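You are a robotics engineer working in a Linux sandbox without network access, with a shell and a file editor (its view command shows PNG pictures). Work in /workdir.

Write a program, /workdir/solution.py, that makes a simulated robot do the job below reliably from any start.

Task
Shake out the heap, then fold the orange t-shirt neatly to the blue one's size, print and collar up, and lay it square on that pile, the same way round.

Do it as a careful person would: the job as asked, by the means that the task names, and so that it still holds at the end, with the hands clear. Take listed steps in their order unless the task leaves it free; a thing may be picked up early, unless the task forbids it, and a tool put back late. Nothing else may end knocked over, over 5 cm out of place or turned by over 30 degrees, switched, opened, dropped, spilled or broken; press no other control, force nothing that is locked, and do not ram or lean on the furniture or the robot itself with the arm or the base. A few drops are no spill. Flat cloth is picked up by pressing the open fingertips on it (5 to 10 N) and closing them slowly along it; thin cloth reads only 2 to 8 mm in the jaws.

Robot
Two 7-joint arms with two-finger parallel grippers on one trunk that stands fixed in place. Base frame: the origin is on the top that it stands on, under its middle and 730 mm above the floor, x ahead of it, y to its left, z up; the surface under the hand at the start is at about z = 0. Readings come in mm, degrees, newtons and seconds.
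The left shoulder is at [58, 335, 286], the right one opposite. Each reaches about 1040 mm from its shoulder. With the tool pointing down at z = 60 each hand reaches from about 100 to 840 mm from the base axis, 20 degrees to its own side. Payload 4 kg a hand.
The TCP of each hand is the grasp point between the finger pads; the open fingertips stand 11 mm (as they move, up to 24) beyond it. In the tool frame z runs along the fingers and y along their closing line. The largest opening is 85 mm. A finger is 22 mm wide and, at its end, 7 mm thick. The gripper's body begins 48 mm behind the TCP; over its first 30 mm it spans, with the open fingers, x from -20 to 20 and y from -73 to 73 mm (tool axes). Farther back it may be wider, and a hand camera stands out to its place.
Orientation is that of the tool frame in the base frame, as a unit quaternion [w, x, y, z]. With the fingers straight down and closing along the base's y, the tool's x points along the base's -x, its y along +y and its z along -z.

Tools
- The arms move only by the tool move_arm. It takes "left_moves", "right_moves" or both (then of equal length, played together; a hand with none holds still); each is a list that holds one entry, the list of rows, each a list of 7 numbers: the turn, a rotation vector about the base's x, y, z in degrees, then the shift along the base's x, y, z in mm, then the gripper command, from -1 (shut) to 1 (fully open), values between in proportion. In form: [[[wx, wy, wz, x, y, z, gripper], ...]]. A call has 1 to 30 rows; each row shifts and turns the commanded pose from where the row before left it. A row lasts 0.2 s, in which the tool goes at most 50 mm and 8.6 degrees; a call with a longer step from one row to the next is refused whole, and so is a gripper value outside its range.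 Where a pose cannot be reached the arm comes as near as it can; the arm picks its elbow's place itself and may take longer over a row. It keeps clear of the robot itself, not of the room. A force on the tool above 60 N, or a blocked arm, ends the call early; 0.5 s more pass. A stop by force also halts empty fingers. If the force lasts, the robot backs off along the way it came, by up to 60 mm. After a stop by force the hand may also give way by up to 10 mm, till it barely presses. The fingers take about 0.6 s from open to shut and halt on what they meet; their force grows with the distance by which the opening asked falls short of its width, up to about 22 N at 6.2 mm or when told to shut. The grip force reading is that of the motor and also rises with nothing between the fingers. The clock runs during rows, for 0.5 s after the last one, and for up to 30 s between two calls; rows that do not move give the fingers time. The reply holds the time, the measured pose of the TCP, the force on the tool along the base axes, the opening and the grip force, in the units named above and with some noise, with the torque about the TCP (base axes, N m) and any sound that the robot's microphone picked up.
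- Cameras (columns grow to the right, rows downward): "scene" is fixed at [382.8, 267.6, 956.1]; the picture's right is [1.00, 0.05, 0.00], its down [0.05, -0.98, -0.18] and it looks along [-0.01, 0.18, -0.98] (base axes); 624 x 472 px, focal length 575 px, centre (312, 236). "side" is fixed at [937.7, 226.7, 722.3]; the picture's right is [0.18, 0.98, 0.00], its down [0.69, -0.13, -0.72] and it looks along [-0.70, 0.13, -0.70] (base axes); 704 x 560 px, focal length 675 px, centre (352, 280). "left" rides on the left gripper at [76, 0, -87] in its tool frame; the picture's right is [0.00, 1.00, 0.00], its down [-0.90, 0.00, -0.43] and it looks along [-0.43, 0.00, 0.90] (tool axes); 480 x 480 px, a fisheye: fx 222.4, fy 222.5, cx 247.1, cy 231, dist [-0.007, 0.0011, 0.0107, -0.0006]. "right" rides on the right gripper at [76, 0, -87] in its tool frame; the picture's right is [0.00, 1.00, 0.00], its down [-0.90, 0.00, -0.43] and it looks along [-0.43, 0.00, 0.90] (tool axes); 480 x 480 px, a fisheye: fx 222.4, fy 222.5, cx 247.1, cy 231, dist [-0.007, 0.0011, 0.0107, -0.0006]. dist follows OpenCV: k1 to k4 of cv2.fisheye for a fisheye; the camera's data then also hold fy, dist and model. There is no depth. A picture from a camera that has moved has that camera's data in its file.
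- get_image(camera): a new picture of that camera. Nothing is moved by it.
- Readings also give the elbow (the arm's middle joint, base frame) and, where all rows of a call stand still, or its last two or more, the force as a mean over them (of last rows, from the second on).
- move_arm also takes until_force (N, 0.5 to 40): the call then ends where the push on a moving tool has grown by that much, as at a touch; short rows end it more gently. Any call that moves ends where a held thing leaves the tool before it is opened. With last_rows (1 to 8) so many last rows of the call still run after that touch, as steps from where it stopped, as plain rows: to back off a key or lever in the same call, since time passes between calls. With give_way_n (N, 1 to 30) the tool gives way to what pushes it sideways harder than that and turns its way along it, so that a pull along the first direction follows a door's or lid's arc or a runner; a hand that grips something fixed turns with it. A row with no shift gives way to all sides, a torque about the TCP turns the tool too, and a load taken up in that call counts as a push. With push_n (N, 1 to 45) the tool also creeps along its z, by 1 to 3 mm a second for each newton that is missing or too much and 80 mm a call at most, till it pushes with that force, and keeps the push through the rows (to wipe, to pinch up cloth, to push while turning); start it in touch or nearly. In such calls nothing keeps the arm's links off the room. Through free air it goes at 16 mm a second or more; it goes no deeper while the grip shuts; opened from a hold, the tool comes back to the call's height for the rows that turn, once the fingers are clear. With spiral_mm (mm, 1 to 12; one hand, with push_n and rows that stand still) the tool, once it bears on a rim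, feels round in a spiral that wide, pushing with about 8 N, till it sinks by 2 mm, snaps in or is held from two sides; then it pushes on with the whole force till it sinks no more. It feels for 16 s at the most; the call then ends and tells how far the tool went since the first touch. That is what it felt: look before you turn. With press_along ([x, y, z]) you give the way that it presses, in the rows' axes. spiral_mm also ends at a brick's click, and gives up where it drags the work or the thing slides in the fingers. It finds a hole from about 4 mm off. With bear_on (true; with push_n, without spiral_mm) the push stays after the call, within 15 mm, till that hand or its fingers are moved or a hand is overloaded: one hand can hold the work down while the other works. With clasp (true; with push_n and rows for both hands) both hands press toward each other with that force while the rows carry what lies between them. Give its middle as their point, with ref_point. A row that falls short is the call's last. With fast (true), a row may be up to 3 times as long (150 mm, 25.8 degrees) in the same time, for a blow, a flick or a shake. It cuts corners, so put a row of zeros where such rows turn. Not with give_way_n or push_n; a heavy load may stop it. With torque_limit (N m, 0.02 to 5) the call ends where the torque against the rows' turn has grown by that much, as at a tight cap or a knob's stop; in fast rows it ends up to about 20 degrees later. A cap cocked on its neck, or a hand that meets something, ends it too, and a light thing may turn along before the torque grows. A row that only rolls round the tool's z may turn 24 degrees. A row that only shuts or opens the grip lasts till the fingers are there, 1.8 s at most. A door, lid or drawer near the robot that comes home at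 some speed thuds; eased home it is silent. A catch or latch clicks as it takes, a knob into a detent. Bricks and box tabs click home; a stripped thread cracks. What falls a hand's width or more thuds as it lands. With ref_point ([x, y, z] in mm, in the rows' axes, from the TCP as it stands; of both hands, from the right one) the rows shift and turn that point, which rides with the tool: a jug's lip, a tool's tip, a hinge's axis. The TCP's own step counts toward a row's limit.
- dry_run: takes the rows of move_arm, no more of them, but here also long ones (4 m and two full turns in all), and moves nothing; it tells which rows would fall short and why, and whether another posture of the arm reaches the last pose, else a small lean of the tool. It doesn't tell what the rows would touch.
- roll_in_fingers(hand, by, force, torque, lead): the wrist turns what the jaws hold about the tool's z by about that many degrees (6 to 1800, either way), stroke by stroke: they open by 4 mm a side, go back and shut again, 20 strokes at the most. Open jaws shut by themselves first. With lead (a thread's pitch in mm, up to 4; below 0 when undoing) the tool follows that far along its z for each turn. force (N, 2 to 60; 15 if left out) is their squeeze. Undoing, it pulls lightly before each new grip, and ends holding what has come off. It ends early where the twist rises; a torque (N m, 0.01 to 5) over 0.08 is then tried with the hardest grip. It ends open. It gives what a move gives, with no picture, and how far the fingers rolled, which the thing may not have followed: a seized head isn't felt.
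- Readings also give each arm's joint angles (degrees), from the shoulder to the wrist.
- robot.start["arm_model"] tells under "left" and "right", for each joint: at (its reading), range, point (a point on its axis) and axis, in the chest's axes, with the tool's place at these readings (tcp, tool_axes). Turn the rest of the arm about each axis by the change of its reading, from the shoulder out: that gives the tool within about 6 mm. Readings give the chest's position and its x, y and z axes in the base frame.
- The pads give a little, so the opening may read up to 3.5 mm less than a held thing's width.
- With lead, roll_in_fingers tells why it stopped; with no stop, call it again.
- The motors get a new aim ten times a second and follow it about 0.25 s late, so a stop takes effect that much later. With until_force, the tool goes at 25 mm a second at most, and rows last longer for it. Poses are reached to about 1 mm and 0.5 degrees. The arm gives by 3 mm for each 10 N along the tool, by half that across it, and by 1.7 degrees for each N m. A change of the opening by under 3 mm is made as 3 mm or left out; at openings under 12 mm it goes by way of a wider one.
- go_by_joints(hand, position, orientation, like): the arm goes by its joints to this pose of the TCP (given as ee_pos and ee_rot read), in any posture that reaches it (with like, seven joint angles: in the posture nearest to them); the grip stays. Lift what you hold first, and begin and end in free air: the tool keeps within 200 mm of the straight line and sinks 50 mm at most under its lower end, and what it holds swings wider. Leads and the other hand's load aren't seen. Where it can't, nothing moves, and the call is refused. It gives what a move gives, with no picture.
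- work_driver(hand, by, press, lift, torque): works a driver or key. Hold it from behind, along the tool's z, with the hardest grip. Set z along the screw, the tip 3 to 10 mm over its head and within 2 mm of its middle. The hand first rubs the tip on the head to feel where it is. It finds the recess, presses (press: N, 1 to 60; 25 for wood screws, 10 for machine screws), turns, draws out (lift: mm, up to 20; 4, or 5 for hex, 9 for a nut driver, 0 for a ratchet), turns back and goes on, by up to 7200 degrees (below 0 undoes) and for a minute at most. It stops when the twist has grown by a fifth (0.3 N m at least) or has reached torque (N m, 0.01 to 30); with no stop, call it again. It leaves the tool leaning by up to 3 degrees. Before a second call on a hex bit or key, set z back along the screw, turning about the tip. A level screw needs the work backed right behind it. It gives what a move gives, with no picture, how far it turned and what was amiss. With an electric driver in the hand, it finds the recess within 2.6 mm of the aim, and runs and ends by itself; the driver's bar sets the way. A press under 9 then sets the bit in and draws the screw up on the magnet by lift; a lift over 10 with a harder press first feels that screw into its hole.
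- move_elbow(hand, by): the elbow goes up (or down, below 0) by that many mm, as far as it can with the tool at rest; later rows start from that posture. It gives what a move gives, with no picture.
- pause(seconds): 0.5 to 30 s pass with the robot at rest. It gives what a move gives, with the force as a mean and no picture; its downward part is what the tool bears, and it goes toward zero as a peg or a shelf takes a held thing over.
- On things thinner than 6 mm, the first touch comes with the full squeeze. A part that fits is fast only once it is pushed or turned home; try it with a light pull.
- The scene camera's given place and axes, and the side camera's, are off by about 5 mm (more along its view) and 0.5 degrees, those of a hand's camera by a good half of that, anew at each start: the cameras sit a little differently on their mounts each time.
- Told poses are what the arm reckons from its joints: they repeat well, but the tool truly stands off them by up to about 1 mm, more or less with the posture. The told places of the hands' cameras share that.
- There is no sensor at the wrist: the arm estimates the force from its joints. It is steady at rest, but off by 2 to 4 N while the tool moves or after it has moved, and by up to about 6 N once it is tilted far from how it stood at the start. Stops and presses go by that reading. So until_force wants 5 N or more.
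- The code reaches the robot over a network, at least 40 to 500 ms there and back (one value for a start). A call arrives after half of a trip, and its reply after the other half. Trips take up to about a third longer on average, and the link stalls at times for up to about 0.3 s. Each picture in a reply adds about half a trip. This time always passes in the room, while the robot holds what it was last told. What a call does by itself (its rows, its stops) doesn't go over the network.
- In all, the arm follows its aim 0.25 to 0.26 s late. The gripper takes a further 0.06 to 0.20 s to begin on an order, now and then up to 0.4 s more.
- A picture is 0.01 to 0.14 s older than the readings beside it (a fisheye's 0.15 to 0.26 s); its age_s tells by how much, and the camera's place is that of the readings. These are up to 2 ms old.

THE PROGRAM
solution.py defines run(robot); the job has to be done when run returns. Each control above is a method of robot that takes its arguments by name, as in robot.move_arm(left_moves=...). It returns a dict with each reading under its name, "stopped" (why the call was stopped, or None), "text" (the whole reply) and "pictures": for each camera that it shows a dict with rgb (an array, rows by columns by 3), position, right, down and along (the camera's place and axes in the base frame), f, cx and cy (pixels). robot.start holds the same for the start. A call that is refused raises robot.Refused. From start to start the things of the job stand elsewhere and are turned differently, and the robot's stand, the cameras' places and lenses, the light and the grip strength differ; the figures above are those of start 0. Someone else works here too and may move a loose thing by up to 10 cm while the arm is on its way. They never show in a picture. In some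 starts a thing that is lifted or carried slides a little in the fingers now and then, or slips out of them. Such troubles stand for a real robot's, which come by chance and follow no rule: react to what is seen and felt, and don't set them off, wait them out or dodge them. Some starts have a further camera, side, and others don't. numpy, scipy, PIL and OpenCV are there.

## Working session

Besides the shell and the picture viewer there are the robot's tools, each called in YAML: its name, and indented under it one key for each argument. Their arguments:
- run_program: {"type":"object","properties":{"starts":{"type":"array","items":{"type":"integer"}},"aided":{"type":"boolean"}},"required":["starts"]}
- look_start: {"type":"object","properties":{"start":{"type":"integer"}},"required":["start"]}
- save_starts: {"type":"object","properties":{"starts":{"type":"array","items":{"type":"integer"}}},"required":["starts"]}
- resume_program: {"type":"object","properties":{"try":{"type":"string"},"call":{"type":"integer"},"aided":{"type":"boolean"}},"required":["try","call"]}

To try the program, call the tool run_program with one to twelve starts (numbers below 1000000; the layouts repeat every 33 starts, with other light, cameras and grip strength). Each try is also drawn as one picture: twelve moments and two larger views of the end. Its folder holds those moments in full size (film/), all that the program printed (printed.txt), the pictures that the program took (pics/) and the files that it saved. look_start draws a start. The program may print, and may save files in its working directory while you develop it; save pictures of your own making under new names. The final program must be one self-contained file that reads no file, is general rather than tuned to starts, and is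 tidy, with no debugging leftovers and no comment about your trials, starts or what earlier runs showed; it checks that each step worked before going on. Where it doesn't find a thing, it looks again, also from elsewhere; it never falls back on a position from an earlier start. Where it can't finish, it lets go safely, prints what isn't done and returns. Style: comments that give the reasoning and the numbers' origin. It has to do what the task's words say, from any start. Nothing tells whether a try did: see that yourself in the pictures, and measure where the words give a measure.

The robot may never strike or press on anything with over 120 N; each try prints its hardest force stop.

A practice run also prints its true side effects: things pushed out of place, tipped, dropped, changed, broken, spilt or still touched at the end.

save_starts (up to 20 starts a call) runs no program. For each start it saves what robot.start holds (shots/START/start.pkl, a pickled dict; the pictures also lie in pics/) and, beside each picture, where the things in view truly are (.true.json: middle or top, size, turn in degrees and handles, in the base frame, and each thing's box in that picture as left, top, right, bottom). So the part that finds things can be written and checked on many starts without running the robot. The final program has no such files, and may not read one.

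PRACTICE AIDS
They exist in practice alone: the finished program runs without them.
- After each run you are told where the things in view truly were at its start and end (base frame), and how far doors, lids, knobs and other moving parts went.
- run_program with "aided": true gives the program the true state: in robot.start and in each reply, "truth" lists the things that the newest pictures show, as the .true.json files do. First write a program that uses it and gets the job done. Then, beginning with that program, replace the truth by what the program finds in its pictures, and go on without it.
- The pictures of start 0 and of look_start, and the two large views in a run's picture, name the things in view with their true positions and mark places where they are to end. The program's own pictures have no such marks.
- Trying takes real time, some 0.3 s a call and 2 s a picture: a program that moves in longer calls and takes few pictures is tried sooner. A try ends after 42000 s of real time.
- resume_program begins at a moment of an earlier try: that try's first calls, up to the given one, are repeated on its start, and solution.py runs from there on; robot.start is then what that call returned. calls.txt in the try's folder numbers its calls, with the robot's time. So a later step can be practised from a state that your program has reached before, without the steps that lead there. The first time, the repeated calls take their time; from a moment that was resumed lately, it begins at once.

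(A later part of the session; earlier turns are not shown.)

```bash
cd /workdir; cat src/c_arms.py src/d_scene.py
```

```text
# ---------------------------------------------------------------- a model of the arms

# From robot.start["arm_model"]; the shut fingertips stand 24 mm beyond the TCP.
SHOULDERS = np.array([[60.0, 330.0, 286.0], [60.0, -330.0, 286.0]])
UPPER_ARM, FOREARM, TIP = 421.0, 314.0, 24.3
WRIST_TO_TIP = 309.5 + TIP
# The elbow's range keeps the wrist 243 to 735 mm from the shoulder, and the wrist bends
# by 117 degrees at most; these leave a margin.
NEAREST, FARTHEST, MOST_BEND = 275.0, 712.0, 104.0

# A pose is 7 numbers: the place of the shut fingertips, the bearing of the tool's x
# (the camera's side), the lean of the fingers from straight down as a vector, the opening.
XY, XYZ, Z, HEADING, LEAN, WIDTH = slice(0, 2), slice(0, 3), 2, 3, slice(4, 6), 6
UPRIGHT = np.zeros(2)


def pose(xy, z, heading, lean=UPRIGHT, width=0.0):
    xy = np.asarray(xy, float)
    parts = xy[..., 0], xy[..., 1], z, heading, lean[..., 0], lean[..., 1], width
    return np.stack(np.broadcast_arrays(*parts), -1)


def altered(q, z=None, width=None, shift=UPRIGHT):
    return pose(q[..., XY] + shift, q[..., Z] if z is None else z, q[..., HEADING], q[..., LEAN],
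                q[..., WIDTH] if width is None else width)


def track(*poses):
    """One hand's poses in a row; leading axes number alternatives."""
    return np.stack(np.broadcast_arrays(*poses), -2)


HOVER, TOUCH, SHUT, CARRY = 0, 1, 2, 3  # the steps that a pinching hand's track begins with

# Open jaws stand this wide: enough to gather a grip of cloth, and slim beside the other hand.
JAWS = 45.0
# An idle hand waits ahead of its own shoulder and outward, higher than the hands start.
PARKED = np.array([pose((400, 490), 360, 25, width=JAWS), pose((400, -490), 360, -25, width=JAWS)])


def orientation(q):
    flat = q.reshape(-1, 7)
    lean = Rotation.from_rotvec(np.c_[right_of(flat[:, LEAN]), np.zeros(len(flat))], degrees=True)
    return lean * Rotation.from_euler("xz", np.c_[np.full(len(flat), 180), flat[:, HEADING]], degrees=True)


def finger_axis(q):
    tilt = np.radians(length(q[..., LEAN]))[..., None]
    return np.concatenate([unit(q[..., LEAN]) * np.sin(tilt), -np.cos(tilt)], -1)


def azimuth(hand, xy):
    return bearing(xy - SHOULDERS[hand, XY])


def angle_between(a, b):
    return np.degrees(np.arccos(dot(unit(a), unit(b)).clip(-1, 1)))


def raised_elbow(hand, wrist):
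    line = wrist - SHOULDERS[hand]
    span = length(line).clip(150, UPPER_ARM + FOREARM - 1)[..., None]
    line = unit(line)
    along = (span ** 2 + UPPER_ARM ** 2 - FOREARM ** 2) / (2 * span)
    up = unit([0, 0, 1] - line * line[..., 2:])
    return SHOULDERS[hand] + along * line + np.sqrt(UPPER_ARM ** 2 - along ** 2) * up


def within_reach(hand, q, line=None):
    """The pose with the fingers leant, along a line if given, just so far that elbow and wrist stay in range."""
    q = q.copy()
    outward = unit(q[..., XY] - SHOULDERS[hand, XY])
    if line is not None:
        outward = line * np.sign(dot(line, outward))[..., None]
    for _ in range(8):
        fingers = finger_axis(q)
        wrist = q[..., XYZ] - WRIST_TO_TIP * fingers
        span = length(wrist - SHOULDERS[hand])
        bend = angle_between(wrist - raised_elbow(hand, wrist), fingers)
        more = np.degrees((span - span.clip(NEAREST, FARTHEST)) / WRIST_TO_TIP) + 0.6 * np.maximum(bend - MOST_BEND, 0)
        q[..., LEAN] += outward * more.clip(-12, 12)[..., None]
    return q


def posture(hand, q):
    """Tool axes, wrist and elbow of an arm that holds its elbow up."""
    axes = orientation(q).as_matrix().reshape(q.shape[:-1] + (3, 3))
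    wrist = q[..., XYZ] - WRIST_TO_TIP * axes[..., 2]
    return axes, wrist, raised_elbow(hand, wrist)


# An arm as a chain of balls: four on the upper arm, two on the forearm, then those of the hand as
# (x, y and z from the wrist, share of the opening added to y, radius): its body, two cameras, two fingers.
HAND_BALLS = np.array([(0, 0, 0, 0, 58), (0, 0, 80, 0, 48), (0, 0, 160, 0, 48), (0, 0, 220, 0, 42),
                       (76, 0, 222, 0, 28), (-50, 0, 150, 0, 35)]
                      + [(0, side * y, z, side * share, radius) for side in (1, -1)
                         for y, z, share, radius in ((42, 238, 0.06, 25), (15, 281, 0.5, 19), (1, 322, 0.5, 12))])
BALL_RADII = np.r_[55, 55, 55, 65, 50, 50, HAND_BALLS[:, 4]]
UPPER, LOWER, HAND = slice(0, 3), slice(3, None), slice(7, None)
# The two arms' columns and the camera post between them.
FIXED_BALLS = np.array([[x, y, z, 50] for x, y, _ in SHOULDERS for z in range(30, 300, 64)]
                       + [[0, 0, 30, 48]] + [[0, 0, z, 28] for z in range(90, 900, 60)], float)


def shortening(width):
    """The fingers swing on links of 57 mm, so open ones end higher than shut ones."""
    return 57 - np.sqrt(57 ** 2 - (width / 2 - 5.5) ** 2)


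def balls(hand, axes, wrist, elbow, width):
    shoulder = SHOULDERS[hand]
    arm = np.stack([shoulder + (elbow - shoulder) * k for k in (0.25, 0.5, 0.75, 1)]
                   + [elbow + (wrist - elbow) * k for k in (1 / 3, 2 / 3)], -2)
    share, width = HAND_BALLS[:, 3], width[..., None]
    parts = HAND_BALLS[:, XYZ] + np.stack([0 * share * width, share * width, -2 * np.abs(share) * shortening(width)], -1)
    return np.concatenate([arm, wrist[..., None, :] + parts @ np.swapaxes(axes, -1, -2)], -2).astype(np.float32)


def gap(a, radii_a, b, radii_b):
    b = b.astype(np.float32)
    squared = dot(a, a)[..., :, None] + dot(b, b)[..., None, :] - 2 * a @ np.swapaxes(b, -1, -2)
    return (np.sqrt(np.abs(squared)) - np.add.outer(radii_a, radii_b).astype(np.float32)).min((-1, -2))


def clearance(body, obstacles):
    """The gap between an arm's balls and things given as (map of the distance from it, its height)."""
    return np.min([np.full(body.shape[:-1], 999.0)] + [
        np.hypot(lookup(distance, body[..., XY]).clip(0), (body[..., Z] - top).clip(0)) - BALL_RADII
        for distance, top in obstacles], (0, -1))


MOST_STRAIN = 12


def strain(plans, obstacles):
    """How awkward plans [..., hand, step, pose] are: under 1 is easy, over MOST_STRAIN is not tried."""
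    between = [plans[..., :-1, :] + np.diff(plans, axis=-2) * k for k in (1 / 3, 2 / 3)]
    plans = np.concatenate([plans] + between, -2)
    cost, bodies = 0, []
    for hand in (0, 1):
        asked = plans[..., hand, :, :]
        q = within_reach(hand, asked)
        axes, wrist, elbow = posture(hand, q)
        body = balls(hand, axes, wrist, elbow, q[..., WIDTH])
        span = length(wrist - SHOULDERS[hand])
        bend = angle_between(wrist - elbow, axes[..., 2])
        hinge = np.cross(axes[..., 2], wrist - elbow)
        roll = q[..., HEADING] - azimuth(hand, q[..., XY])
        roll += wrap(np.degrees(np.arctan2(-dot(hinge, axes[..., 0]), dot(hinge, axes[..., 1]))) - roll)
        # Leant along their closing line, open fingers don't both reach the table.
        pinching = (q[..., Z] < 8) * (q[..., WIDTH] > 40)
        uneven = np.abs(dot(q[..., LEAN] - asked[..., LEAN], axes[..., XY, 1])) * pinching
        lean = length(q[..., LEAN])
        cost = (cost + excess(span, FARTHEST + 3, 5) + excess(-span, 3 - NEAREST, 8)
                + excess(bend, MOST_BEND + 1, 3) + excess(-bend, -22, 14)  # a straight wrist is singular
                + excess(np.abs(roll), 145, 8) + excess(np.abs(roll), 60, 300)  # joint 7 ends at 175
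                + excess(lean, 0, 35) + excess(lean * pinching, 20, 6) + excess(uneven, 0, 1.5)
                + excess(-gap(body[..., LOWER, :], BALL_RADII[LOWER], FIXED_BALLS[:, XYZ], FIXED_BALLS[:, 3]), -40, 9)
                + excess(-gap(body[..., HAND, :], BALL_RADII[HAND], body[..., UPPER, :], BALL_RADII[UPPER]), -30, 11)
                + excess(-clearance(body, obstacles), -8, 2.3))
        bodies.append(body)
    cost = cost + excess(-gap(bodies[0], BALL_RADII, bodies[1], BALL_RADII), -70, 15)
    return 0.85 * cost.max(-1) + 0.15 * cost.mean(-1)


def both(hand, own, other):
    """Plans from the track of one hand and that of the other."""
    pair = np.broadcast_arrays(own, other)
    return np.stack(pair[::-1] if hand else pair, -3)


def either_way(first, second):
    """Plans with each hand on either track."""
    return np.stack([both(0, first, second), both(1, first, second)])


def alone(own):
    """Plans with either hand on the track and the other one parked."""
    return np.stack([both(hand, own, PARKED[1 - hand]) for hand in (0, 1)])


def pinching_hands(plans):
    """Which hands of plans [..., hand, step, pose] begin by coming down on the cloth."""
    return plans[..., HOVER, Z] - plans[..., :SHUT, Z].min(-1) > 50


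def wrist_choices(plans):
    """Four versions of each plan, and which of them are distinct.

    The jaws work the same half a turn on, so a pinching hand has a choice of its two mildest rolls.
    Where it has to lean, it does so about its closing line, so that both fingers touch down.
    """
    plans, free = plans.copy(), pinching_hands(plans)
    flips = np.zeros((2,) + plans.shape)
    for hand in (0, 1):
        own = plans[..., hand, :, :][free[..., hand]]
        if len(own):
            touch = own[:, TOUCH]
            lean = within_reach(hand, touch, toward(touch[:, HEADING]))[:, LEAN] - touch[:, LEAN]
            lean = unit(lean) * length(lean).clip(0, 45)[:, None]
            own[:, :CARRY, LEAN] += lean[:, None]
            own[:, :CARRY, Z] += corner_drop(lean)[:, None]
            roll = own[..., HEADING] - azimuth(hand, own[..., XY])
            middle = (roll.max(-1) + roll.min(-1))[:, None] / 2
            own[..., HEADING] += wrap(middle, 180) - middle
            plans[..., hand, :, :][free[..., hand]] = own
            flips[hand][..., hand, :, HEADING][free[..., hand]] = -np.copysign(180, wrap(middle, 180))
    return (np.stack([plans, plans + flips[0], plans + flips[1], plans + flips[0] + flips[1]]),
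            np.stack([np.ones_like(free[..., 0]), free[..., 0], free[..., 1], free.all(-1)]))


def corner_drop(lean):
    """How much lower than its middle a leant fingertip's corner is; the tip's flat is 14 mm wide."""
    return 7 * np.radians(length(lean))


# ---------------------------------------------------------------- moving

TRAVEL = 85  # mm a row for empty hands in free air


class Arms:
    """Turns poses into rows and keeps track of what was last commanded."""

    def __init__(self, robot):
        self.robot = robot
        self.reading = robot.start
        self.obstacles = []
        self.aim = np.array([self.measured(hand) for hand in (0, 1)])

    def read(self, hand, name):
        return np.array(self.reading[f"{HANDS[hand]}_{name}"], float)

    def joint_sense(self, hand):
        """The arms are mirrored: joints 1 and 7 of the left one count clockwise."""
        return 1 if hand else -1

    def measured(self, hand):
        turn = Rotation.from_quat(np.roll(self.read(hand, "ee_rot"), -1))
        axis = turn.apply([0, 0, 1])
        tip = self.read(hand, "ee_pos") + TIP * axis
        lean = unit(axis[XY]) * angle_between(axis, np.array([0, 0, -1.0]))
        upright = Rotation.from_rotvec([*right_of(-lean), 0], degrees=True) * turn
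        about = azimuth(hand, tip[XY]) + self.joint_sense(hand) * self.read(hand, "joint angles")[6]
        heading = about + wrap(bearing(upright.apply([1, 0, 0])) - about)
        return pose(tip[XY], tip[Z], heading, lean, min(self.read(hand, "opening"), 85.0))

    def body(self, hand):
        q = self.measured(hand)
        return balls(hand, *posture(hand, q)[:2], self.read(hand, "elbow"), q[WIDTH])

    def rated(self, plans, from_here=False):
        """Plans [..., hand, step, pose] with the best rolls of the wrists, and their strain."""
        choices, distinct = wrist_choices(plans)
        tried = choices[distinct]
        if from_here:
            tried = np.concatenate([np.broadcast_to(self.aim[:, None], (len(tried), 2, 1, 7)), tried], -2)
        cost = np.full(distinct.shape, np.inf)
        cost[distinct] = np.concatenate([strain(tried[k:k + 100], self.obstacles) for k in range(0, len(tried), 100)])
        return np.take_along_axis(choices, cost.argmin(0)[None, ..., None, None, None], 0)[0], cost.min(0)

    def easiest(self, plans, extra=0.0):
        """The safe plan with the least strain plus extra cost, and its index."""
        plans, cost = self.rated(plans, from_here=True)
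        # A posture that is awkward already must not keep the arms from leaving it.
        limit = max(MOST_STRAIN, strain(track(self.aim), self.obstacles) + 4)
        if cost.min() > limit:
            raise NoRoom("the arms have no room for the next step")
        best = np.unravel_index(np.where(cost > limit, np.inf, cost + extra).argmin(), cost.shape)
        return plans[best], best

    def holds(self, hand):
        """Empty jaws shut to 0.0 mm; a single layer of the shirt reads over 1 mm."""
        return self.aim[hand, WIDTH] == 0 and self.read(hand, "opening") > 0.6

    def steps(self, start, goal, stride, turn):
        """Poses [step, hand] from start to goal, at most a stride and a turn apart."""
        def at(shares):
            line = start + (goal - start) * shares[:, None, None]
            return np.stack([within_reach(hand, line[:, hand]) for hand in (0, 1)], 1)

        shares = np.linspace(0, 1, 61)
        change = np.diff(at(shares), axis=0)
        swing = np.hypot(change[..., HEADING], length(change[..., LEAN]))
        effort = np.r_[0, np.cumsum(np.maximum(length(change[..., XYZ]) / stride, swing / turn).max(1) + 1e-9)]
        count = max(1, int(np.ceil(effort[-1] - 1e-3)))
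        return at(np.interp(np.linspace(0, effort[-1], count + 1)[1:], effort, shares))

    def follow(self, plan, stride=48, fast=False, **options):
        """Move through plan [hand, step, pose]; stride is in mm a row, one value or one a step."""
        poses = [self.aim]
        goals = np.swapaxes(plan, 0, 1)
        for start, goal, pace in zip([self.aim, *goals], goals, np.broadcast_to(stride, len(goals))):
            poses.extend(self.steps(start, goal, pace, 13 if fast else 7.8))
        for hand, way in enumerate(np.swapaxes(poses, 0, 1)):
            gaps = clearance(balls(hand, *posture(hand, way), way[:, WIDTH]), self.obstacles)
            if gaps.min() < min(gaps[0], 0) - 3:
                raise NoRoom("something stands in the hands' way")
        rows, ends = [], []
        for before, after in zip(poses, poses[1:]):
            turn = (orientation(after) * orientation(before).inv()).as_rotvec(degrees=True)
            shift = (after - before)[:, XYZ] - TIP * (finger_axis(after) - finger_axis(before))
            size = max(length(turn).max() / 8.5, length(shift).max() / 49.5) / (3 if fast else 1)
            parts = int(size) + 1
            grip = 5 * np.rint(after[:, WIDTH] / 5) / 42.5 - 1  # the jaws don't follow steps under 3 mm
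            rows += [np.c_[turn / parts, shift / parts, grip]] * parts
            ends += [before + (after - before) * (k + 1) / parts for k in range(parts)]
        for first in range(0, len(rows), 30):
            part = np.array(rows[first:first + 30])
            self.reading = self.robot.move_arm(left_moves=[part[:, 0].tolist()], right_moves=[part[:, 1].tolist()],
                                               fast=fast, **options)
            self.aim = ends[first + len(part) - 1].copy()
            # A pressed hand gives 3 mm for 10 N, so 20 mm off means that the rows weren't played.
            missed = max(length(self.measured(hand)[XYZ] - self.aim[hand, XYZ]) for hand in (0, 1)) > 20
            if self.reading["stopped"] or missed or "out of reach" in self.reading["text"]:
                for hand in (0, 1):
                    self.aim[hand, :WIDTH] = self.measured(hand)[:WIDTH]
                if self.reading["stopped"] or missed or first + 30 < len(rows):
                    return False
        return True

    def must_follow(self, plan, stride=48, fast=False):
        if not self.follow(plan, stride, fast):
            raise Setback(f"a move ended early ({self.reading['stopped'] or 'out of reach'})")

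    def raise_elbow(self, hand):
        """Rolling the wrist makes the elbow drift sideways; put it back where strain() expects it."""
        q = self.aim[hand]
        axes, wrist, elbow = posture(hand, q)
        joints = self.read(hand, "joint angles")
        if length(self.read(hand, "elbow") - elbow) < 45 and max(abs(joints[2]), abs(joints[4]) - 30) < 45:
            return
        ahead = azimuth(hand, wrist[XY])
        upper, sense = elbow - SHOULDERS[hand], self.joint_sense(hand)
        like = [sense * ahead, np.degrees(np.arctan2(upper[XY] @ toward(ahead), upper[Z])), 0,
                angle_between(upper, wrist - elbow), 0, angle_between(wrist - elbow, axes[:, 2]),
                sense * (q[HEADING] - ahead)]
        try:
            self.reading = self.robot.go_by_joints(
                hand=HANDS[hand], position=(q[XYZ] - TIP * axes[:, 2]).tolist(),
                orientation=np.roll(orientation(q).as_quat()[0], 1).tolist(), like=[float(a) for a in like])
        except self.robot.Refused:
            return
        self.aim[hand, :WIDTH] = self.measured(hand)[:WIDTH]


# ---------------------------------------------------------------- knowing the table

# From this height a hand camera takes in the whole flat shirt, at 2 mm a pixel.
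EYE_HEIGHT = 490.0
# The middle of what both arms reach, then places round it to look at for what is missing.
MIDDLE = np.array([380.0, 0.0])
ELSEWHERE = np.array([MIDDLE, (400, 400), (450, -350), (650, 0), (200, 0)])
CLOTH_EDGE = 4.0  # the height of the shirt's outline where it lies on the table
# The ironing board's top is 131 mm above the table's; what stands on it begins 115 mm in and is 281 high.
BOARD_TOP, IRON_INSET, IRON_TOP = 131.0, 115.0, 281.0


class Scene:
    """What the hand cameras have shown so far of the table and the pile."""

    def __init__(self, robot, arms):
        self.robot, self.arms = robot, arms
        self.votes, self.pale_votes = np.zeros((2, *MAP_XY.shape[:2]), int)
        self.table = self.blue = np.zeros(MAP_XY.shape[:2], bool)
        self.room = self.way = self.air = self.pile = None

    def photograph(self, hands):
        bodies = [np.c_[self.arms.body(hand), BALL_RADII + 10] for hand in (0, 1)]
        views = []
        for hand in hands:
            picture = self.robot.get_image(camera=HANDS[hand])["pictures"][HANDS[hand]]
            views.append(View(picture, np.vstack([bodies[1 - hand], bodies[hand][:2], FIXED_BALLS])))
        bare = False
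        for view in views:
            wood, seen = view.shows("wood", 0)
            self.votes += 2 * wood.astype(int) - (seen & ~view.shows("orange", 0)[0])
            bare = bare | wood
            pale, seen = view.shows("pale", BOARD_TOP)
            self.pale_votes += 3 * pale.astype(int) - seen
        # The table top is convex, so the hull of its wood also spans what lies on it.
        wood = main_patch(opened(self.votes > 0, 24), length(MAP_XY - MIDDLE) < 400)
        if wood.any():
            self.table = filled(hull(outline(wood)))
        blue = agreed(views, "blue", PILE_TOP - 6, self.table)  # its round edge is widest under the top
        self.blue = opened(self.table & (blue | self.blue & ~bare), 40)
        self.pile = find_folded(views, "blue", PILE_TOP - 6, blue)
        self.map_obstacles()
        return views

    def map_obstacles(self):
        """The ironing board stands right at that edge of the table beyond which it is pale."""
        board = np.full(MAP_XY.shape[:2], 999.0)
        if self.table.any():
            corners = cv2.approxPolyDP(hull(outline(self.table)).astype(np.float32), 8, True)[:, 0]
            for a, b in zip(corners, np.roll(corners, -1, 0)):
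                out = right_of(unit(b - a))
                beyond = filled(np.array([a + 30 * out, b + 30 * out, b + 130 * out, a + 130 * out]))
                if length(b - a) > 300 and self.pale_votes[beyond].sum() > 0:
                    board = np.minimum(board, (a - MAP_XY) @ out)
        # The margins are the maps' error; under the blue shirt the green one sticks out by up to 10 mm.
        self.arms.obstacles = [(board - 6, BOARD_TOP + 10), (board + IRON_INSET - 20, IRON_TOP + 10),
                               (-depth_inside(self.blue) - 8, PILE_TOP - 6)]
        columns = np.min([length(MAP_XY - ball[XY]) - ball[3] for ball in FIXED_BALLS if ball[Z] < 50], 0)
        self.air = np.minimum(board, columns + 20)
        # Cloth may lap over the table's edge or the pile a little, but never over the robot's columns.
        self.way = np.minimum(depth_inside(self.table), 3 * (columns - 10))
        self.room = np.minimum(self.way, -depth_inside(self.blue))

    def look(self, target, hands=(0, 1)):
        """Photograph a place from as nearly above it as the arms allow."""
        offsets = np.vstack([[0, 0], *(radius * toward(np.arange(0, 360, 30)) for radius in (150, 280))])
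        lean = -unit(offsets) * np.degrees(np.arctan(length(offsets) / EYE_HEIGHT))[:, None]
        stands, slants = [q[None] for q in self.arms.aim], [np.zeros(1)] * 2
        for hand in hands:
            q = pose(target + offsets, EYE_HEIGHT, azimuth(hand, target + offsets), lean, JAWS)
            q[:, XYZ] += orientation(q).apply([-76, 0, 87 + TIP])  # from the camera to the fingertips
            stands[hand], slants[hand] = q, (length(offsets) / 280) ** 2
        plan, _ = self.arms.easiest(both(0, stands[0][:, None, None], stands[1][None, :, None]), np.add.outer(*slants))
        self.arms.follow(plan, TRAVEL, fast=True)
        for hand in hands:
            self.arms.raise_elbow(hand)
        return self.photograph(hands)

    def survey(self):
        """Map the table round the robot; returns roughly where the orange shirt lies."""
        views = self.photograph((0, 1))
        views += self.look(MIDDLE)
        masks = [agreed([view], "orange", CLOTH_EDGE, self.table) for view in views]
        mask = max(masks, key=area)
        return MAP_XY[mask].mean(0) if mask.any() else MIDDLE

    def find_orange(self, near, z):
        """Views that show the whole orange shirt, and its patch."""
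        for target in [near, *ELSEWHERE]:
            for _ in range(2):
                views = self.look(target)
                mask = agreed(views, "orange", z, self.table)
                if area(mask) < 80 ** 2:
                    break
                if seen_whole(views, z, mask):
                    return views, mask
                target = MAP_XY[mask].mean(0)
        raise Stuck("the orange t-shirt is nowhere to be seen on the table")

    def find_cloth(self, near):
        return Cloth(*self.find_orange(near, CLOTH_EDGE), CLOTH_EDGE)

    def find_pile(self):
        for target in [MIDDLE, *ELSEWHERE]:
            self.look(0.8 * MAP_XY[self.blue].mean(0) + 0.2 * target if self.blue.any() else target)
            if self.pile:
                return self.pile
        raise Stuck("the folded blue t-shirt is nowhere to be seen")

    def crowding(self, points, margin=20):
        """A cost for points [..., point, xy] that come close to the table's edge or to a thing on it."""
        return excess(margin - lookup(self.room, points), 0, 8).max(-1)

    def snagging(self, left, right):
        """A cost for cloth that hangs between points [..., step, xy] and comes near the board or a column."""
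        points = left[..., None, :] + (right - left)[..., None, :] * np.linspace(0, 1, 9)[:, None]
        return excess(25 - lookup(self.air, points), 0, 12).max((-1, -2))

    def sites(self, shape, count, margin=20):
        """The roomiest places for a shape near the arms' middle, as origins and axes."""
        grid = MIDDLE + np.array(list(itertools.product(range(-210, 241, 15), range(-300, 301, 15))))
        found = []
        for axis in toward(np.arange(0, 360, 15)):
            origins = grid - placed(np.mean(shape, 0), 0, axis)
            cost = self.crowding(placed(shape, origins[:, None], axis), margin) + (length(grid - MIDDLE) / 200) ** 2
            for _ in range(count):
                best = cost.argmin()
                found.append([*origins[best], *axis, cost[best]])
                cost[length(grid - grid[best]) < 40] = np.inf
        found = np.array(found)
        found = found[found[:, 4] <= max(found[:, 4].min() + 30, np.sort(found[:, 4])[len(found) // 4])]
        return found[:, :2], found[:, 2:4]

    def best_site(self, shape, margin, plans_at):
        """The best plan that lays out a shape, and its axis.

        plans_at(origins, axes) gives plans [choice, site] and their extra costs. Room is
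        scarce, so the best of a coarse set of sites are shifted and turned a little, twice.
        """
        origins, axes = self.sites(shape, 8, margin)
        nudges = np.array([(0, 0, 0), *np.eye(3), *-np.eye(3), *itertools.product((-0.7, 0.7), repeat=3)])
        for step in (22, 10, None):
            plans, extra = plans_at(origins, axes)
            extra = extra + self.crowding(placed(shape, origins[:, None], axes[:, None]), margin)
            if step is None:
                plan, (_, site) = self.arms.easiest(plans, extra)
                return plan, axes[site]
            cost = self.arms.rated(plans, from_here=True)[1]
            best = (cost + extra + 100 * excess(cost, MOST_STRAIN - 2, 1)).min(0).argsort()[:5]
            origins = (origins[best, None] + step * nudges[:, XY]).reshape(-1, 2)
            axes = toward((bearing(axes[best, None]) + step / 4 * nudges[:, 2]).ravel())
```

```bash
cd /workdir; cat src/e_tracks.py src/f_job.py
```

```text
# ---------------------------------------------------------------- the hands' tracks

# A pinch sets one finger this far inside the cloth's edge and the other just outside it.
BITE = 34.0
LAYER = 1.3  # one layer of the cloth under a fingertip
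GIVE = 0.3  # the arm yields this many mm for each N along the tool
PRESS = 7.0
TOE = 1.5


def pinch_poses(edge, inward, layers=2, bite=BITE, splay=UPRIGHT, ground=0.0):
    """Above an edge, on it, and shut on it.

    The hand moves inward as the jaws close, so the inner finger stands still and
    the outer one gathers the edge: the rest of the cloth stays where it lies.
    """
    width = 5 * round(bite / 5) + 10
    z = ground + layers * LAYER - PRESS * GIVE + corner_drop(splay)
    # Lean so that the outer finger, which has no cloth under it, comes near the table too.
    step = max(layers * LAYER - TOE, 0)
    lean = splay + inward * np.degrees(step / width)
    heading = bearing(inward) + 90
    middle = edge + inward * (bite - width / 2)
    return [pose(middle, ground + 120, heading, lean, width), pose(middle, z - step / 2 - shortening(width), heading, lean, width),
            pose(middle + inward * (width / 2 - 2), z - step / 2 + 0.3, heading, lean)]


# A tip can be pinched from somewhat aside too, where the arm has no room for more.
SKEWS = np.array([0, -30, 30, -60, 60, -90, 90])
SKEW_COSTS = np.abs(SKEWS / 25)


def tip_tracks(tips, outward):
    return np.array([track(*pinch_poses(tips - outward * abs(skew) / 5, -toward(bearing(outward) + skew), 3)) for skew in SKEWS])


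def lay_poses(grip, heading, end, way, hang, wipe):
    """From a grip up till the cloth hangs free, then down a slope that trails it out behind the hand.

    The slope is flatter than 45 degrees, so the cloth is dragged a little, which
    turns its lowest edge backward and pulls it straight.
    """
    return [altered(grip, z=min(0.75 * hang, 330)),
            pose(end - way * hang, min(hang + 110, 540), heading),
            pose(end - way * (hang + DRAG), hang + 20, heading),
            pose(end - way * 70, 75, heading),
            *release_poses(end, way, 20, heading, wipe=wipe)]


DRAG = 60
LIFTED, HANGING, TOUCHDOWN, LAID = CARRY, CARRY + 1, CARRY + 2, CARRY + 4
WIPE = 40


def release_poses(end, way, z, heading, lean=UPRIGHT, width=35, wipe=WIPE):
    """Down, open while going on, and away.

    Going on, the rear finger wipes the pinched edge over, so that it falls flat.
    """
    return [pose(end, z, heading, lean), pose(end + way * 10, z - 3, heading, lean, width),
            pose(end + way * wipe, z - 6, heading, lean, width), pose(end + way * 1.3 * wipe, z + 90, heading, lean, JAWS)]


def pair_plans(grips, ends, ways, lines, span, hang, wipe=WIPE):
    """Plans that take cloth with both hands and lay it along ways, the left hand at +line, the right at -line."""
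    before = wrap(bearing(grips[0, SHUT, XY] - grips[1, SHUT, XY]) - 90)
    turn = wrap(bearing(lines) - 90) - before  # the way round in which the arms don't cross
    return np.stack([track(*grip, *lay_poses(grip[SHUT], grip[SHUT, HEADING] + turn, ends + side * lines * span / 2,
                                             ways, hang, wipe)) for grip, side in zip(grips, (1, -1))], -3)


ROUNDING = 10.0  # cloth that a fold's round bend takes up beyond a sharp crease


def fold_track(edge, inward, travel, layers, z, bite=BITE, splay=UPRIGHT):
    """Take an edge and lay it down 'travel' farther in, on an arc too flat to drag the rest along."""
    grip = pinch_poses(edge, inward, layers, bite, splay)
    heading = grip[SHUT][..., HEADING]
    reach = max(travel / 2 - bite, 5)
    arc = [pose(edge + inward * (travel / 2 - reach * np.cos(a)), z * a / np.pi + (0.55 * reach + 20) * np.sin(a),
                heading, splay) for a in np.radians([45, 90, 135])]
    return track(*grip, *arc, *release_poses(edge + inward * (travel / 2 + reach), inward, z, heading, splay))


def flap_track(origin, axis, side, crease, out, along):
    """Fold the point of a side's edge that lies at (out, along) over a crease that far out."""
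    return fold_track(placed((side * out, along), origin, axis), -side * right_of(axis),
                      2 * (out - crease) - ROUNDING, 2, 22 if along < ARMPIT[1] else 28)


def cross_fold_plans(end, inward, half_width, travel, bite):
    """Both hands take one end of the strip where the sides lie on it, leaning apart."""
    across = right_of(inward)
    return np.concatenate([either_way(*(fold_track(end + side * across * (half_width - 20), inward, travel, 4, 36, bite,
                                                   across * (both_lean - side * 14)) for side in (1, -1)))
                           for both_lean in (0, -14, 14)])


CROSS = "collar"
PACKET_BITE = 50
PACKET_LAYERS = 8
# Towed by a point of its rim, a packet turns like a trailer whose axle is this far behind its middle.
AXLE = 55.0


def towing(packet, share, centre, axis):
    """Ways [version, step] on which a packet can be towed by a point of its rim, as its centres and axes."""
    offset = unit(packet.size * share)
    first, last = placed(offset, 0, packet.axis), placed(offset, 0, axis)
    start, end = packet.centre - AXLE * first, centre - AXLE * last
    pulls = np.array(list(itertools.product((0.22, 0.36, 0.55), repeat=2)))[:, None] * length(end - start)
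    nodes = [start, start + pulls[..., :1] * first, end - pulls[..., 1:] * last, end]
    t = np.linspace(0, 1, 9)[:, None]
    for _ in range(2):  # a cubic Bezier curve, by halving
        nodes = [a + (b - a) * t for a, b in zip(nodes, nodes[1:])]
    ahead = unit(nodes[1] - nodes[0])
    return nodes[0] + (nodes[1] - nodes[0]) * t + AXLE * ahead, placed(offset * (-1, 1), 0, ahead)


def tow_track(packet, share, centres, axes, grounds, lift, lean):
    offset = packet.size * share
    grip = pinch_poses(packet.point(*share), -placed(unit(offset), 0, packet.axis), PACKET_LAYERS, PACKET_BITE, ground=grounds[0])
    points, ways = placed(offset - unit(offset) * PACKET_BITE, centres, axes), placed(unit(offset), 0, axes)
    headings = grip[SHUT][HEADING] + np.unwrap(bearing(axes), period=360) - bearing(axes[0])
    heights = max(grounds) + np.interp(length(points - points[-1]), (0, 150), (20, lift))
    return track(*grip, pose(points[0], grounds[0] + 25, headings[0]),
                 *pose(points, heights, headings, -ways * lean)[1:-1],
                 *release_poses(points[-1], ways[-1], grounds[1] + TOW_END, headings[-1], -ways[-1] * lean, 45, TOW_WIPE))


TOW_END, TOW_WIPE = 20, 45


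def slide_track(packet, centre, axis, turn, ground):
    z = ground + 7 * LAYER - PRESS * GIVE - shortening(85)
    touch = pose(packet.centre, z, bearing(packet.axis), width=85)
    end = pose(centre, z, bearing(packet.axis) + turn, width=85)
    return track(altered(touch, z=ground + 120), touch, touch, end, altered(end, z=ground + 120))


# ---------------------------------------------------------------- the job

# How far the shirt hangs under the fingertips when held by one tip, by both sleeves, by the hem.
HANG_BY_TIP, HANG_BY_SLEEVES, HANG_BY_HEM = 480.0, 305.0, SHIRT_LENGTH - BITE
SLEEVE_SPAN = 2 * (CUFF_TOP[0] - 5)
CORNER_INSET = 15.0  # half a finger's width and the cameras' error
ONE_HANDED = 5.0
ANY_FACE = False
SLEEVE_Z = 0


class Job:
    def __init__(self, robot):
        self.arms = Arms(robot)
        self.scene = Scene(robot, self.arms)
        self.shirt_at = MIDDLE
        self.pile = None
        self.missed = np.empty((0, 2))

    # ------------------------------------------------------------ gripping and letting go

    def touch_down(self, plan):
        """Play a plan up to its touch; returns how much higher than planned each hand is."""
        arms, hands = self.arms, np.flatnonzero(pinching_hands(plan))
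        near, touch = plan[:, TOUCH].copy(), plan[:, TOUCH]
        near[hands, Z] += PILE_TOP + 6  # from here on slowly, in case the pile was pushed under the hand
        arms.must_follow(track(plan[:, HOVER], near), (TRAVEL, 30), fast=True)
        idle = [arms.read(hand, "ft_force")[Z] for hand in (0, 1)]
        for _ in range(2):  # the force is only estimated, so a first stop may be a false one
            if arms.follow(track(touch), 5, until_force=14) or (arms.aim - touch)[hands, Z].max() < 12:
                break
        for _ in range(5):
            # Each hand ends where its force says, whatever the cloth under it turned out to be.
            goal = arms.aim.copy()
            for hand in hands:
                force = arms.read(hand, "ft_force")[Z] - idle[hand]
                above = goal[hand, Z] - touch[hand, Z]
                goal[hand, Z] += -min(above, 8) if force < 3 and above > 2 else (force - PRESS) * GIVE
            if np.abs(goal - arms.aim).max() < 1.3:
                break
            arms.must_follow(track(goal), 4)
        if (goal - touch)[hands, Z].max() > 16:
            raise Setback("the fingers came down on something else than the shirt")
        return (goal[:, Z] - touch[:, Z]).clip(-4, None)

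    def pinch(self, plan):
        """Play a plan up to its shut jaws, and check that they hold cloth."""
        self.missed = np.vstack([self.missed, plan[pinching_hands(plan), TOUCH, XY]])
        higher = self.touch_down(plan)
        self.arms.must_follow(track(altered(plan[:, SHUT], z=plan[:, SHUT, Z] + higher)), 3.5)
        self.check_grip()
        self.missed = self.missed[:0]

    def check_grip(self):
        if not all(self.arms.holds(hand) for hand in (0, 1) if self.arms.aim[hand, WIDTH] == 0):
            raise Setback("the fingers hold no cloth")

    def carry(self, plan, stride=48, fast=False):
        self.arms.must_follow(plan, stride, fast)
        self.check_grip()

    def release(self, plan):
        """Play the three steps that follow the last hold in every track."""
        if not self.arms.follow(plan[:, -3:], (3, 10, 40)):
            self.let_go()

    def shake(self, way):
        top = self.arms.aim
        low = top.copy()
        low[top[:, WIDTH] == 0, XYZ] += [*(30 * way), -100]
        self.carry(track(low, top, top, low, top, top), 110, fast=True)

    def stretch(self, span):
        """Draw the hands apart till the cloth is taut or they are that far apart."""
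        arms = self.arms
        line = arms.aim[0, XY] - arms.aim[1, XY]
        apart = np.array([unit(line), -unit(line)])
        if span > length(line) + 6:
            if not arms.follow(track(altered(arms.aim, shift=apart * (span - length(line)) / 2)), 5, until_force=6):
                arms.follow(track(altered(arms.aim, shift=-apart * 6)))
            self.check_grip()

    def let_go(self):
        """Put down whatever is held on the free table, open the jaws and raise the hands."""
        arms = self.arms
        holding = [hand for hand in (0, 1) if arms.holds(hand) and arms.aim[hand, Z] > 150]
        with contextlib.suppress(NoRoom):
            if len(holding) == 1:
                arms.follow(self.trail_plan(holding[0])[0][:, 1:-3])
            elif holding:
                (spot, *_), _ = self.scene.sites(150 * toward(np.arange(0, 360, 45)), 1)
                over = altered(arms.aim, shift=spot - arms.aim[:, XY].mean(0))
                arms.follow(track(over, pose(over[:, XY], BOARD_TOP + 20, over[:, HEADING])))
        if holding:
            self.shirt_at = arms.aim[holding, XY].mean(0)
        with contextlib.suppress(NoRoom):
            free = altered(arms.aim, z=arms.aim[:, Z] + 12, width=JAWS)
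            arms.follow(track(free, altered(free, z=np.maximum(free[:, Z], 160))), (3, 40))

    # ------------------------------------------------------------ shaking out

    def trail_plan(self, hand):
        """A plan that lays the cloth in one hand out in a line whose far end the other hand reaches."""
        def plans_at(ends, ways):
            heading = azimuth(hand, ends) + wrap(bearing(ways) + 90 - azimuth(hand, ends), 180)
            own = track(*lay_poses(self.arms.aim[hand], heading, ends, ways, HANG_BY_TIP, wipe=10))
            # The far end comes to lie up to 50 mm to either side.
            tips = [placed((side, -HANG_BY_TIP - 10), ends, ways) for side in (-50, 50)]
            second = np.stack([both(hand, own[:, -4:-3], track(*pinch_poses(tip, ways))) for tip in tips])
            girth = 50 * right_of(ways)[:, None]
            cost = self.arms.rated(second)[1].clip(0, 40).mean(0) / 2 + 1 + ways[:, 1] * (1 if hand else -1)
            return (both(hand, own, PARKED[1 - hand])[None],
                    cost + self.scene.snagging(own[:, 1:3, XY] - girth, own[:, 1:3, XY] + girth))

        shape = covering([(0, 0), (70, -300), (50, -HANG_BY_TIP - 30), (-50, -HANG_BY_TIP - 30), (-70, -300)])
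        return self.scene.best_site(shape, np.where(shape[:, 1] < -200, 20, 0), plans_at)

    def trail_out(self, tips, outward, cost=0.0):
        """Lift the cloth by one of its tips, shake it and trail it out.

        Returns the hand, which still holds, and the cloth's far tip with its outward direction.
        """
        cost = cost + self.scene.crowding((tips + 15 * outward)[:, None], 10)
        cost = cost + 6 * (length(tips[:, None] - self.missed) < 40).sum(-1)
        reach = np.array([length(tips - shoulder[XY]) / 1000 for shoulder in SHOULDERS])
        plan, (hand, _, _) = self.arms.easiest(alone(tip_tracks(tips, outward)), cost + SKEW_COSTS[:, None] + reach[:, None])
        self.pinch(plan)
        plan, way = self.trail_plan(hand)
        self.carry(plan[:, :2], 60, fast=True)
        self.shake(way)
        self.carry(plan[:, 2:-3])
        held = self.arms.aim[hand, XY]
        self.shirt_at = held - way * HANG_BY_TIP / 2
        views = self.scene.look(held - way * 0.8 * HANG_BY_TIP, [1 - hand])
        mask = agreed(views, "orange", CLOTH_EDGE, self.scene.table)
        if area(mask) < 80 ** 2:
            raise Setback("the shirt is not where it was trailed out")
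        tips, outward, _ = Cloth(views, mask, CLOTH_EDGE).tips()
        far = length(tips - held).argmax()
        return hand, tips[far], outward[far]

    def lay_out(self, plan, way, span):
        """Pinch, lift the cloth in both hands, stretch and shake it, and lay it down."""
        self.pinch(plan)
        line = unit(plan[0, HANGING, XY] - plan[1, HANGING, XY])
        apart = np.array([[line], [-line]]) / 2

        def as_held(steps):
            spans = [length(q[0, XY] - q[1, XY]) for q in (self.arms.aim, plan[:, HANGING])]
            return altered(steps, shift=apart * min(spans[0] - spans[1], 0))

        self.carry(np.concatenate([plan[:, [LIFTED]], as_held(plan[:, [HANGING]])], 1), 60, fast=True)
        self.stretch(span)
        self.shake(way)
        rest = as_held(plan[:, TOUCHDOWN:])
        self.shirt_at = rest[:, [0, -4], XY].mean((0, 1))
        self.carry(rest[:, :-3], (40, 36, 22))
        self.release(rest)

    def spread(self, pinches, cost):
        """Stretch the shirt between two far corners and lay it down; returns them and the way it was laid."""
        grips = pinches[self.arms.easiest(pinches, cost)[1]]

        def plans_at(ends, ways):
            lines = right_of(ways) * np.where(ways[:, :1] > 0, -1, 1)
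            plans = pair_plans(grips, ends, ways, lines, SLEEVE_SPAN, HANG_BY_SLEEVES, wipe=10)
            hems = ends - ways * (HANG_BY_SLEEVES + 10)
            second = both(0, *(track(*pinch_poses(hems + side * lines * HEM_CORNER[0], ways)) for side in (1, -1)))
            hanging = plans[:, :, HANGING:TOUCHDOWN + 1, XY]
            return plans[None], self.arms.rated(second)[1] + self.scene.snagging(hanging[:, 0], hanging[:, 1])

        top = SLEEVE_SPAN / 2
        shape = covering([(top, 0), (ARMPIT[0], -80), (HEM_CORNER[0], -HANG_BY_SLEEVES - 30),
                          (-HEM_CORNER[0], -HANG_BY_SLEEVES - 30), (-ARMPIT[0], -80), (-top, 0)])
        plan, way = self.scene.best_site(shape, np.where(shape[:, 1] < -200, 15, 0), plans_at)
        self.lay_out(plan, way, SLEEVE_SPAN + 40)
        return plan[:, LAID, XY], way

    def spread_heap(self, cloth):
        """Find two far corners of the cloth by trailing it out, and spread it by them."""
        tips, outward, bluntness = cloth.tips()
        hand, tip, outward = self.trail_out(tips, outward, 60 * bluntness - 50 * length(tips - cloth.centre) / length(tips - cloth.centre).max())
        # From a sleeve or a hem corner the far tip is 470 mm or more away.
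        if length(tip - self.arms.aim[hand, XY]) < 440:
            self.let_go()
            hand, tip, outward = self.trail_out(tip[None], outward[None])
        return self.spread(both(hand, self.arms.aim[hand], tip_tracks(tip, outward)), SKEW_COSTS)

    def spread_again(self, cloth, held, way):
        """Held by a sleeve and a hem corner, the shirt trails its other sleeve farthest.

        That sleeve lies nearer to the hem corner, so the farther of the two is the first sleeve.
        """
        tips, outward, _ = cloth.tips()
        trailing = (tips @ way).argmin()
        first = length(tips - held[length(held - tips[trailing]).argmax()]).argmin()
        one, other = (tip_tracks(tips[k], outward[k]) for k in sorted((trailing, first), key=lambda k: -tips[k, 1]))
        crossed = np.array([0, 1])[:, None, None]
        return self.spread(either_way(one[:, None], other), np.add.outer(SKEW_COSTS, SKEW_COSTS) + crossed)

    def folding_strain(self, origins, axes):
        """How awkward the three folds are for shirts that lie at these places."""
        def least(plans, extra=0):
            return (self.arms.rated(plans[..., [HOVER, TOUCH, SHUT, -2], :])[1].T + extra).min(-1)

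        crease = self.pile.size[0] / 2
        end, inward = (origins + axes * (SHIRT_LENGTH - 10), -axes) if CROSS == "collar" else (origins, axes)
        hem = [track(*pinch_poses(placed((side * (HEM_CORNER[0] - CORNER_INSET), 0), origins, axes), axes)) for side in (1, -1)]
        # These two have no one-handed way round them.
        needs = least(cross_fold_plans(end, inward, crease, SHIRT_LENGTH, BITE)), least(either_way(*hem))
        total = needs[0] + sum(excess(need, MOST_STRAIN / 2, 1) for need in needs)
        for side in (1, -1):
            hem, cuff, sleeve = (flap_track(origins, axes, side, crease, *point)
                                 for point in ((HEM_CORNER[0] + 10, 10), CUFF_TOP, (CUFF_TOP[0] - 45, CUFF_TOP[1])))
            together = least(np.concatenate([either_way(hem, cuff), either_way(hem, sleeve)]), (0, 0, 3, 3))
            in_turn = least(alone(hem)) + least(np.concatenate([alone(cuff), alone(sleeve)]), (0, 0, 3, 3))
            total = total + np.minimum(together, in_turn + ONE_HANDED)
        return total

    def lay_by_hem(self, corners, inward, print_up):
        """Take the hem by its corners and lay the shirt flat, print down, where it can be folded."""
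        edges = corners + np.outer((-1, 1), unit(corners[0] - corners[1])) * CORNER_INSET
        span = 2 * (HEM_CORNER[0] - CORNER_INSET)

        def plans_at(origins, axes):
            plans = []
            for edge in (edges, edges[::-1]):
                # The same face stays up if each hand keeps to its side of the shirt's axis.
                side = np.sign((edge[0] - edge[1]) @ right_of(inward)) * (-1 if print_up else 1)
                plans.append(pair_plans(track(*pinch_poses(edge, inward)), origins + axes * BITE, -axes,
                                        side * right_of(axes), span, HANG_BY_HEM))
            hanging = [placed([(side * CUFF_LOW[0], SHIRT_LENGTH + DRAG)], origins[:, None], axes[:, None]) for side in (1, -1)]
            return np.array(plans), self.folding_strain(origins, axes) + self.scene.snagging(*hanging)

        shape = covering(SHIRT)
        plan, axis = self.scene.best_site(shape, np.interp(np.abs(shape[:, 0]), (ARMPIT[0], CUFF_TOP[0]), (20, -10)), plans_at)
        self.lay_out(plan, -axis, span)
        return None, axis

    def shake_out(self):
        """Work on the shirt till it lies flat with its print down."""
        held = collar_way = None
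        for _ in range(12):
            cloth = self.scene.find_cloth(self.shirt_at)
            self.shirt_at = cloth.centre
            self.pile = self.pile or self.scene.pile or self.scene.find_pile()
            if cloth.flat() and (ANY_FACE or not cloth.print_up):
                return cloth
            # The steps that the cloth offers, the most useful first.
            steps = [(self.lay_by_hem, corners, inward, cloth.print_up) for corners, inward in cloth.hems()[:1]]
            if held is not None and not steps:
                steps.append((self.spread_again, cloth, held, collar_way))
            for step, *arguments in steps + [(self.spread_heap, cloth)]:
                before = self.arms.reading
                try:
                    held, collar_way = step(*arguments)
                    break
                except NoRoom:
                    if self.arms.reading is not before or step == self.spread_heap:
                        raise
        raise Stuck("the shirt does not come to lie flat")

    # ------------------------------------------------------------ folding

    def make_fold(self, plans, cost):
        plan, _ = self.arms.easiest(plans, cost)
        self.pinch(plan)
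        self.carry(plan[:, CARRY:-3], 24)
        self.release(plan)

    def fold_side(self, mask, origin, axis, side, crease):
        """Fold in whatever lies beyond the crease; returns the shirt's patch, origin and axis after that."""
        for _ in range(4):
            out, along = (local(MAP_XY[mask], origin, axis) * (side, 1)).T

            def tracks(at, insets):
                edge = np.percentile(out[np.abs(along - at) < 10], 99.5)
                return np.array([flap_track(origin, axis, side, crease, max(edge - inset, min(edge, ARMPIT[0])), at)
                                 for inset in insets])

            # Where there is no room at the cuff, the sleeve is taken farther in.
            insets = np.array([0, 20, 40, 60, 80])
            sleeve, hem = ((out > crease + 28) & part for part in (along > 200, along < 100))
            if hem.any():
                hems = tracks(along[hem][(out - along)[hem].argmax()] + CORNER_INSET, insets * 0)
                plans, cost = alone(hems), 0
            if sleeve.any():
                sleeves = tracks(along[sleeve & (out > out[sleeve].max() - 25)].mean(), insets)
                plans, cost = alone(sleeves), insets / 15
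            if sleeve.any() and hem.any():
                plans = np.concatenate([either_way(hems, sleeves), plans])
                cost = np.add.outer((0, 0, ONE_HANDED, ONE_HANDED), cost)
            if not (sleeve | hem).any():
                return mask, origin, axis
            self.make_fold(plans, cost)
            _, mask = self.scene.find_orange(self.shirt_at, 2 * CLOTH_EDGE)
            unfolded = (np.abs(SHIRT_RIM[:, 0]) < crease - 15) | (ON_BODY & (SHIRT_RIM[:, 0] < 0) & (side > 0))
            origin, axis = matched(origin, axis, cKDTree(outline(mask)), unfolded)
        raise Setback("a side does not stay folded")

    def open_sleeves(self, cloth):
        """Brush turned-over cuffs outward."""
        for side in (1, -1):
            if lookup(cloth.depth, placed((side * 215, 290), cloth.origin, cloth.axis)) > 0:
                continue
            start, end = placed([(side * 115, 335), (side * 255, 280)], cloth.origin, cloth.axis)
            first, last = (pose(xy, SLEEVE_Z, bearing(end - start), width=15) for xy in (start, end))
            with contextlib.suppress(NoRoom):
                plan, _ = self.arms.easiest(alone(track(altered(first, z=120), first, last, altered(last, z=120))))
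                self.arms.must_follow(plan[:, :1], TRAVEL, fast=True)
                self.arms.must_follow(plan[:, 1:], (30, 20, 45))
        return self.scene.find_cloth(cloth.centre)

    def fold(self, cloth):
        """Fold the flat shirt to the pile's size; returns the packet."""
        if SLEEVE_Z:
            cloth = self.open_sleeves(cloth)
        mask, origin, axis = cloth.mask, cloth.origin, cloth.axis
        for side in (1, -1):
            mask, origin, axis = self.fold_side(mask, origin, axis, side, self.pile.size[0] / 2 + 4)
        strip = Box(mask, axis)
        if CROSS == "collar":
            plans = cross_fold_plans(strip.point(0, 0.5) - 8 * strip.axis, -strip.axis, strip.size[0] / 2, 2 * (self.pile.size[1] + 10), 45)
            self.shirt_at, axis = strip.point(0, -0.25), -axis
        else:
            plans = cross_fold_plans(strip.point(0, -0.5), strip.axis, strip.size[0] / 2, 2 * (strip.size[1] - self.pile.size[1] - 10), BITE)
            self.shirt_at = strip.point(0, 0.25)
        self.make_fold(plans, 0)
        _, mask = self.scene.find_orange(self.shirt_at, 3 * CLOTH_EDGE)
        return Box(mask, axis)

    # ------------------------------------------------------------ stacking

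    def finish(self):
        self.shirt_at = self.scene.survey()
        for _ in range(8):
            try:
                return self.stack(self.fold(self.shake_out()))
            except Setback as setback:
                print(f"Starting over: {setback}.")
                self.let_go()
        raise Stuck("too many steps went wrong")


def run(robot):
    job = Job(robot)
    try:
        job.finish()
    except Stuck as reason:
        job.let_go()
        print(f"Not done: {reason}.")
```

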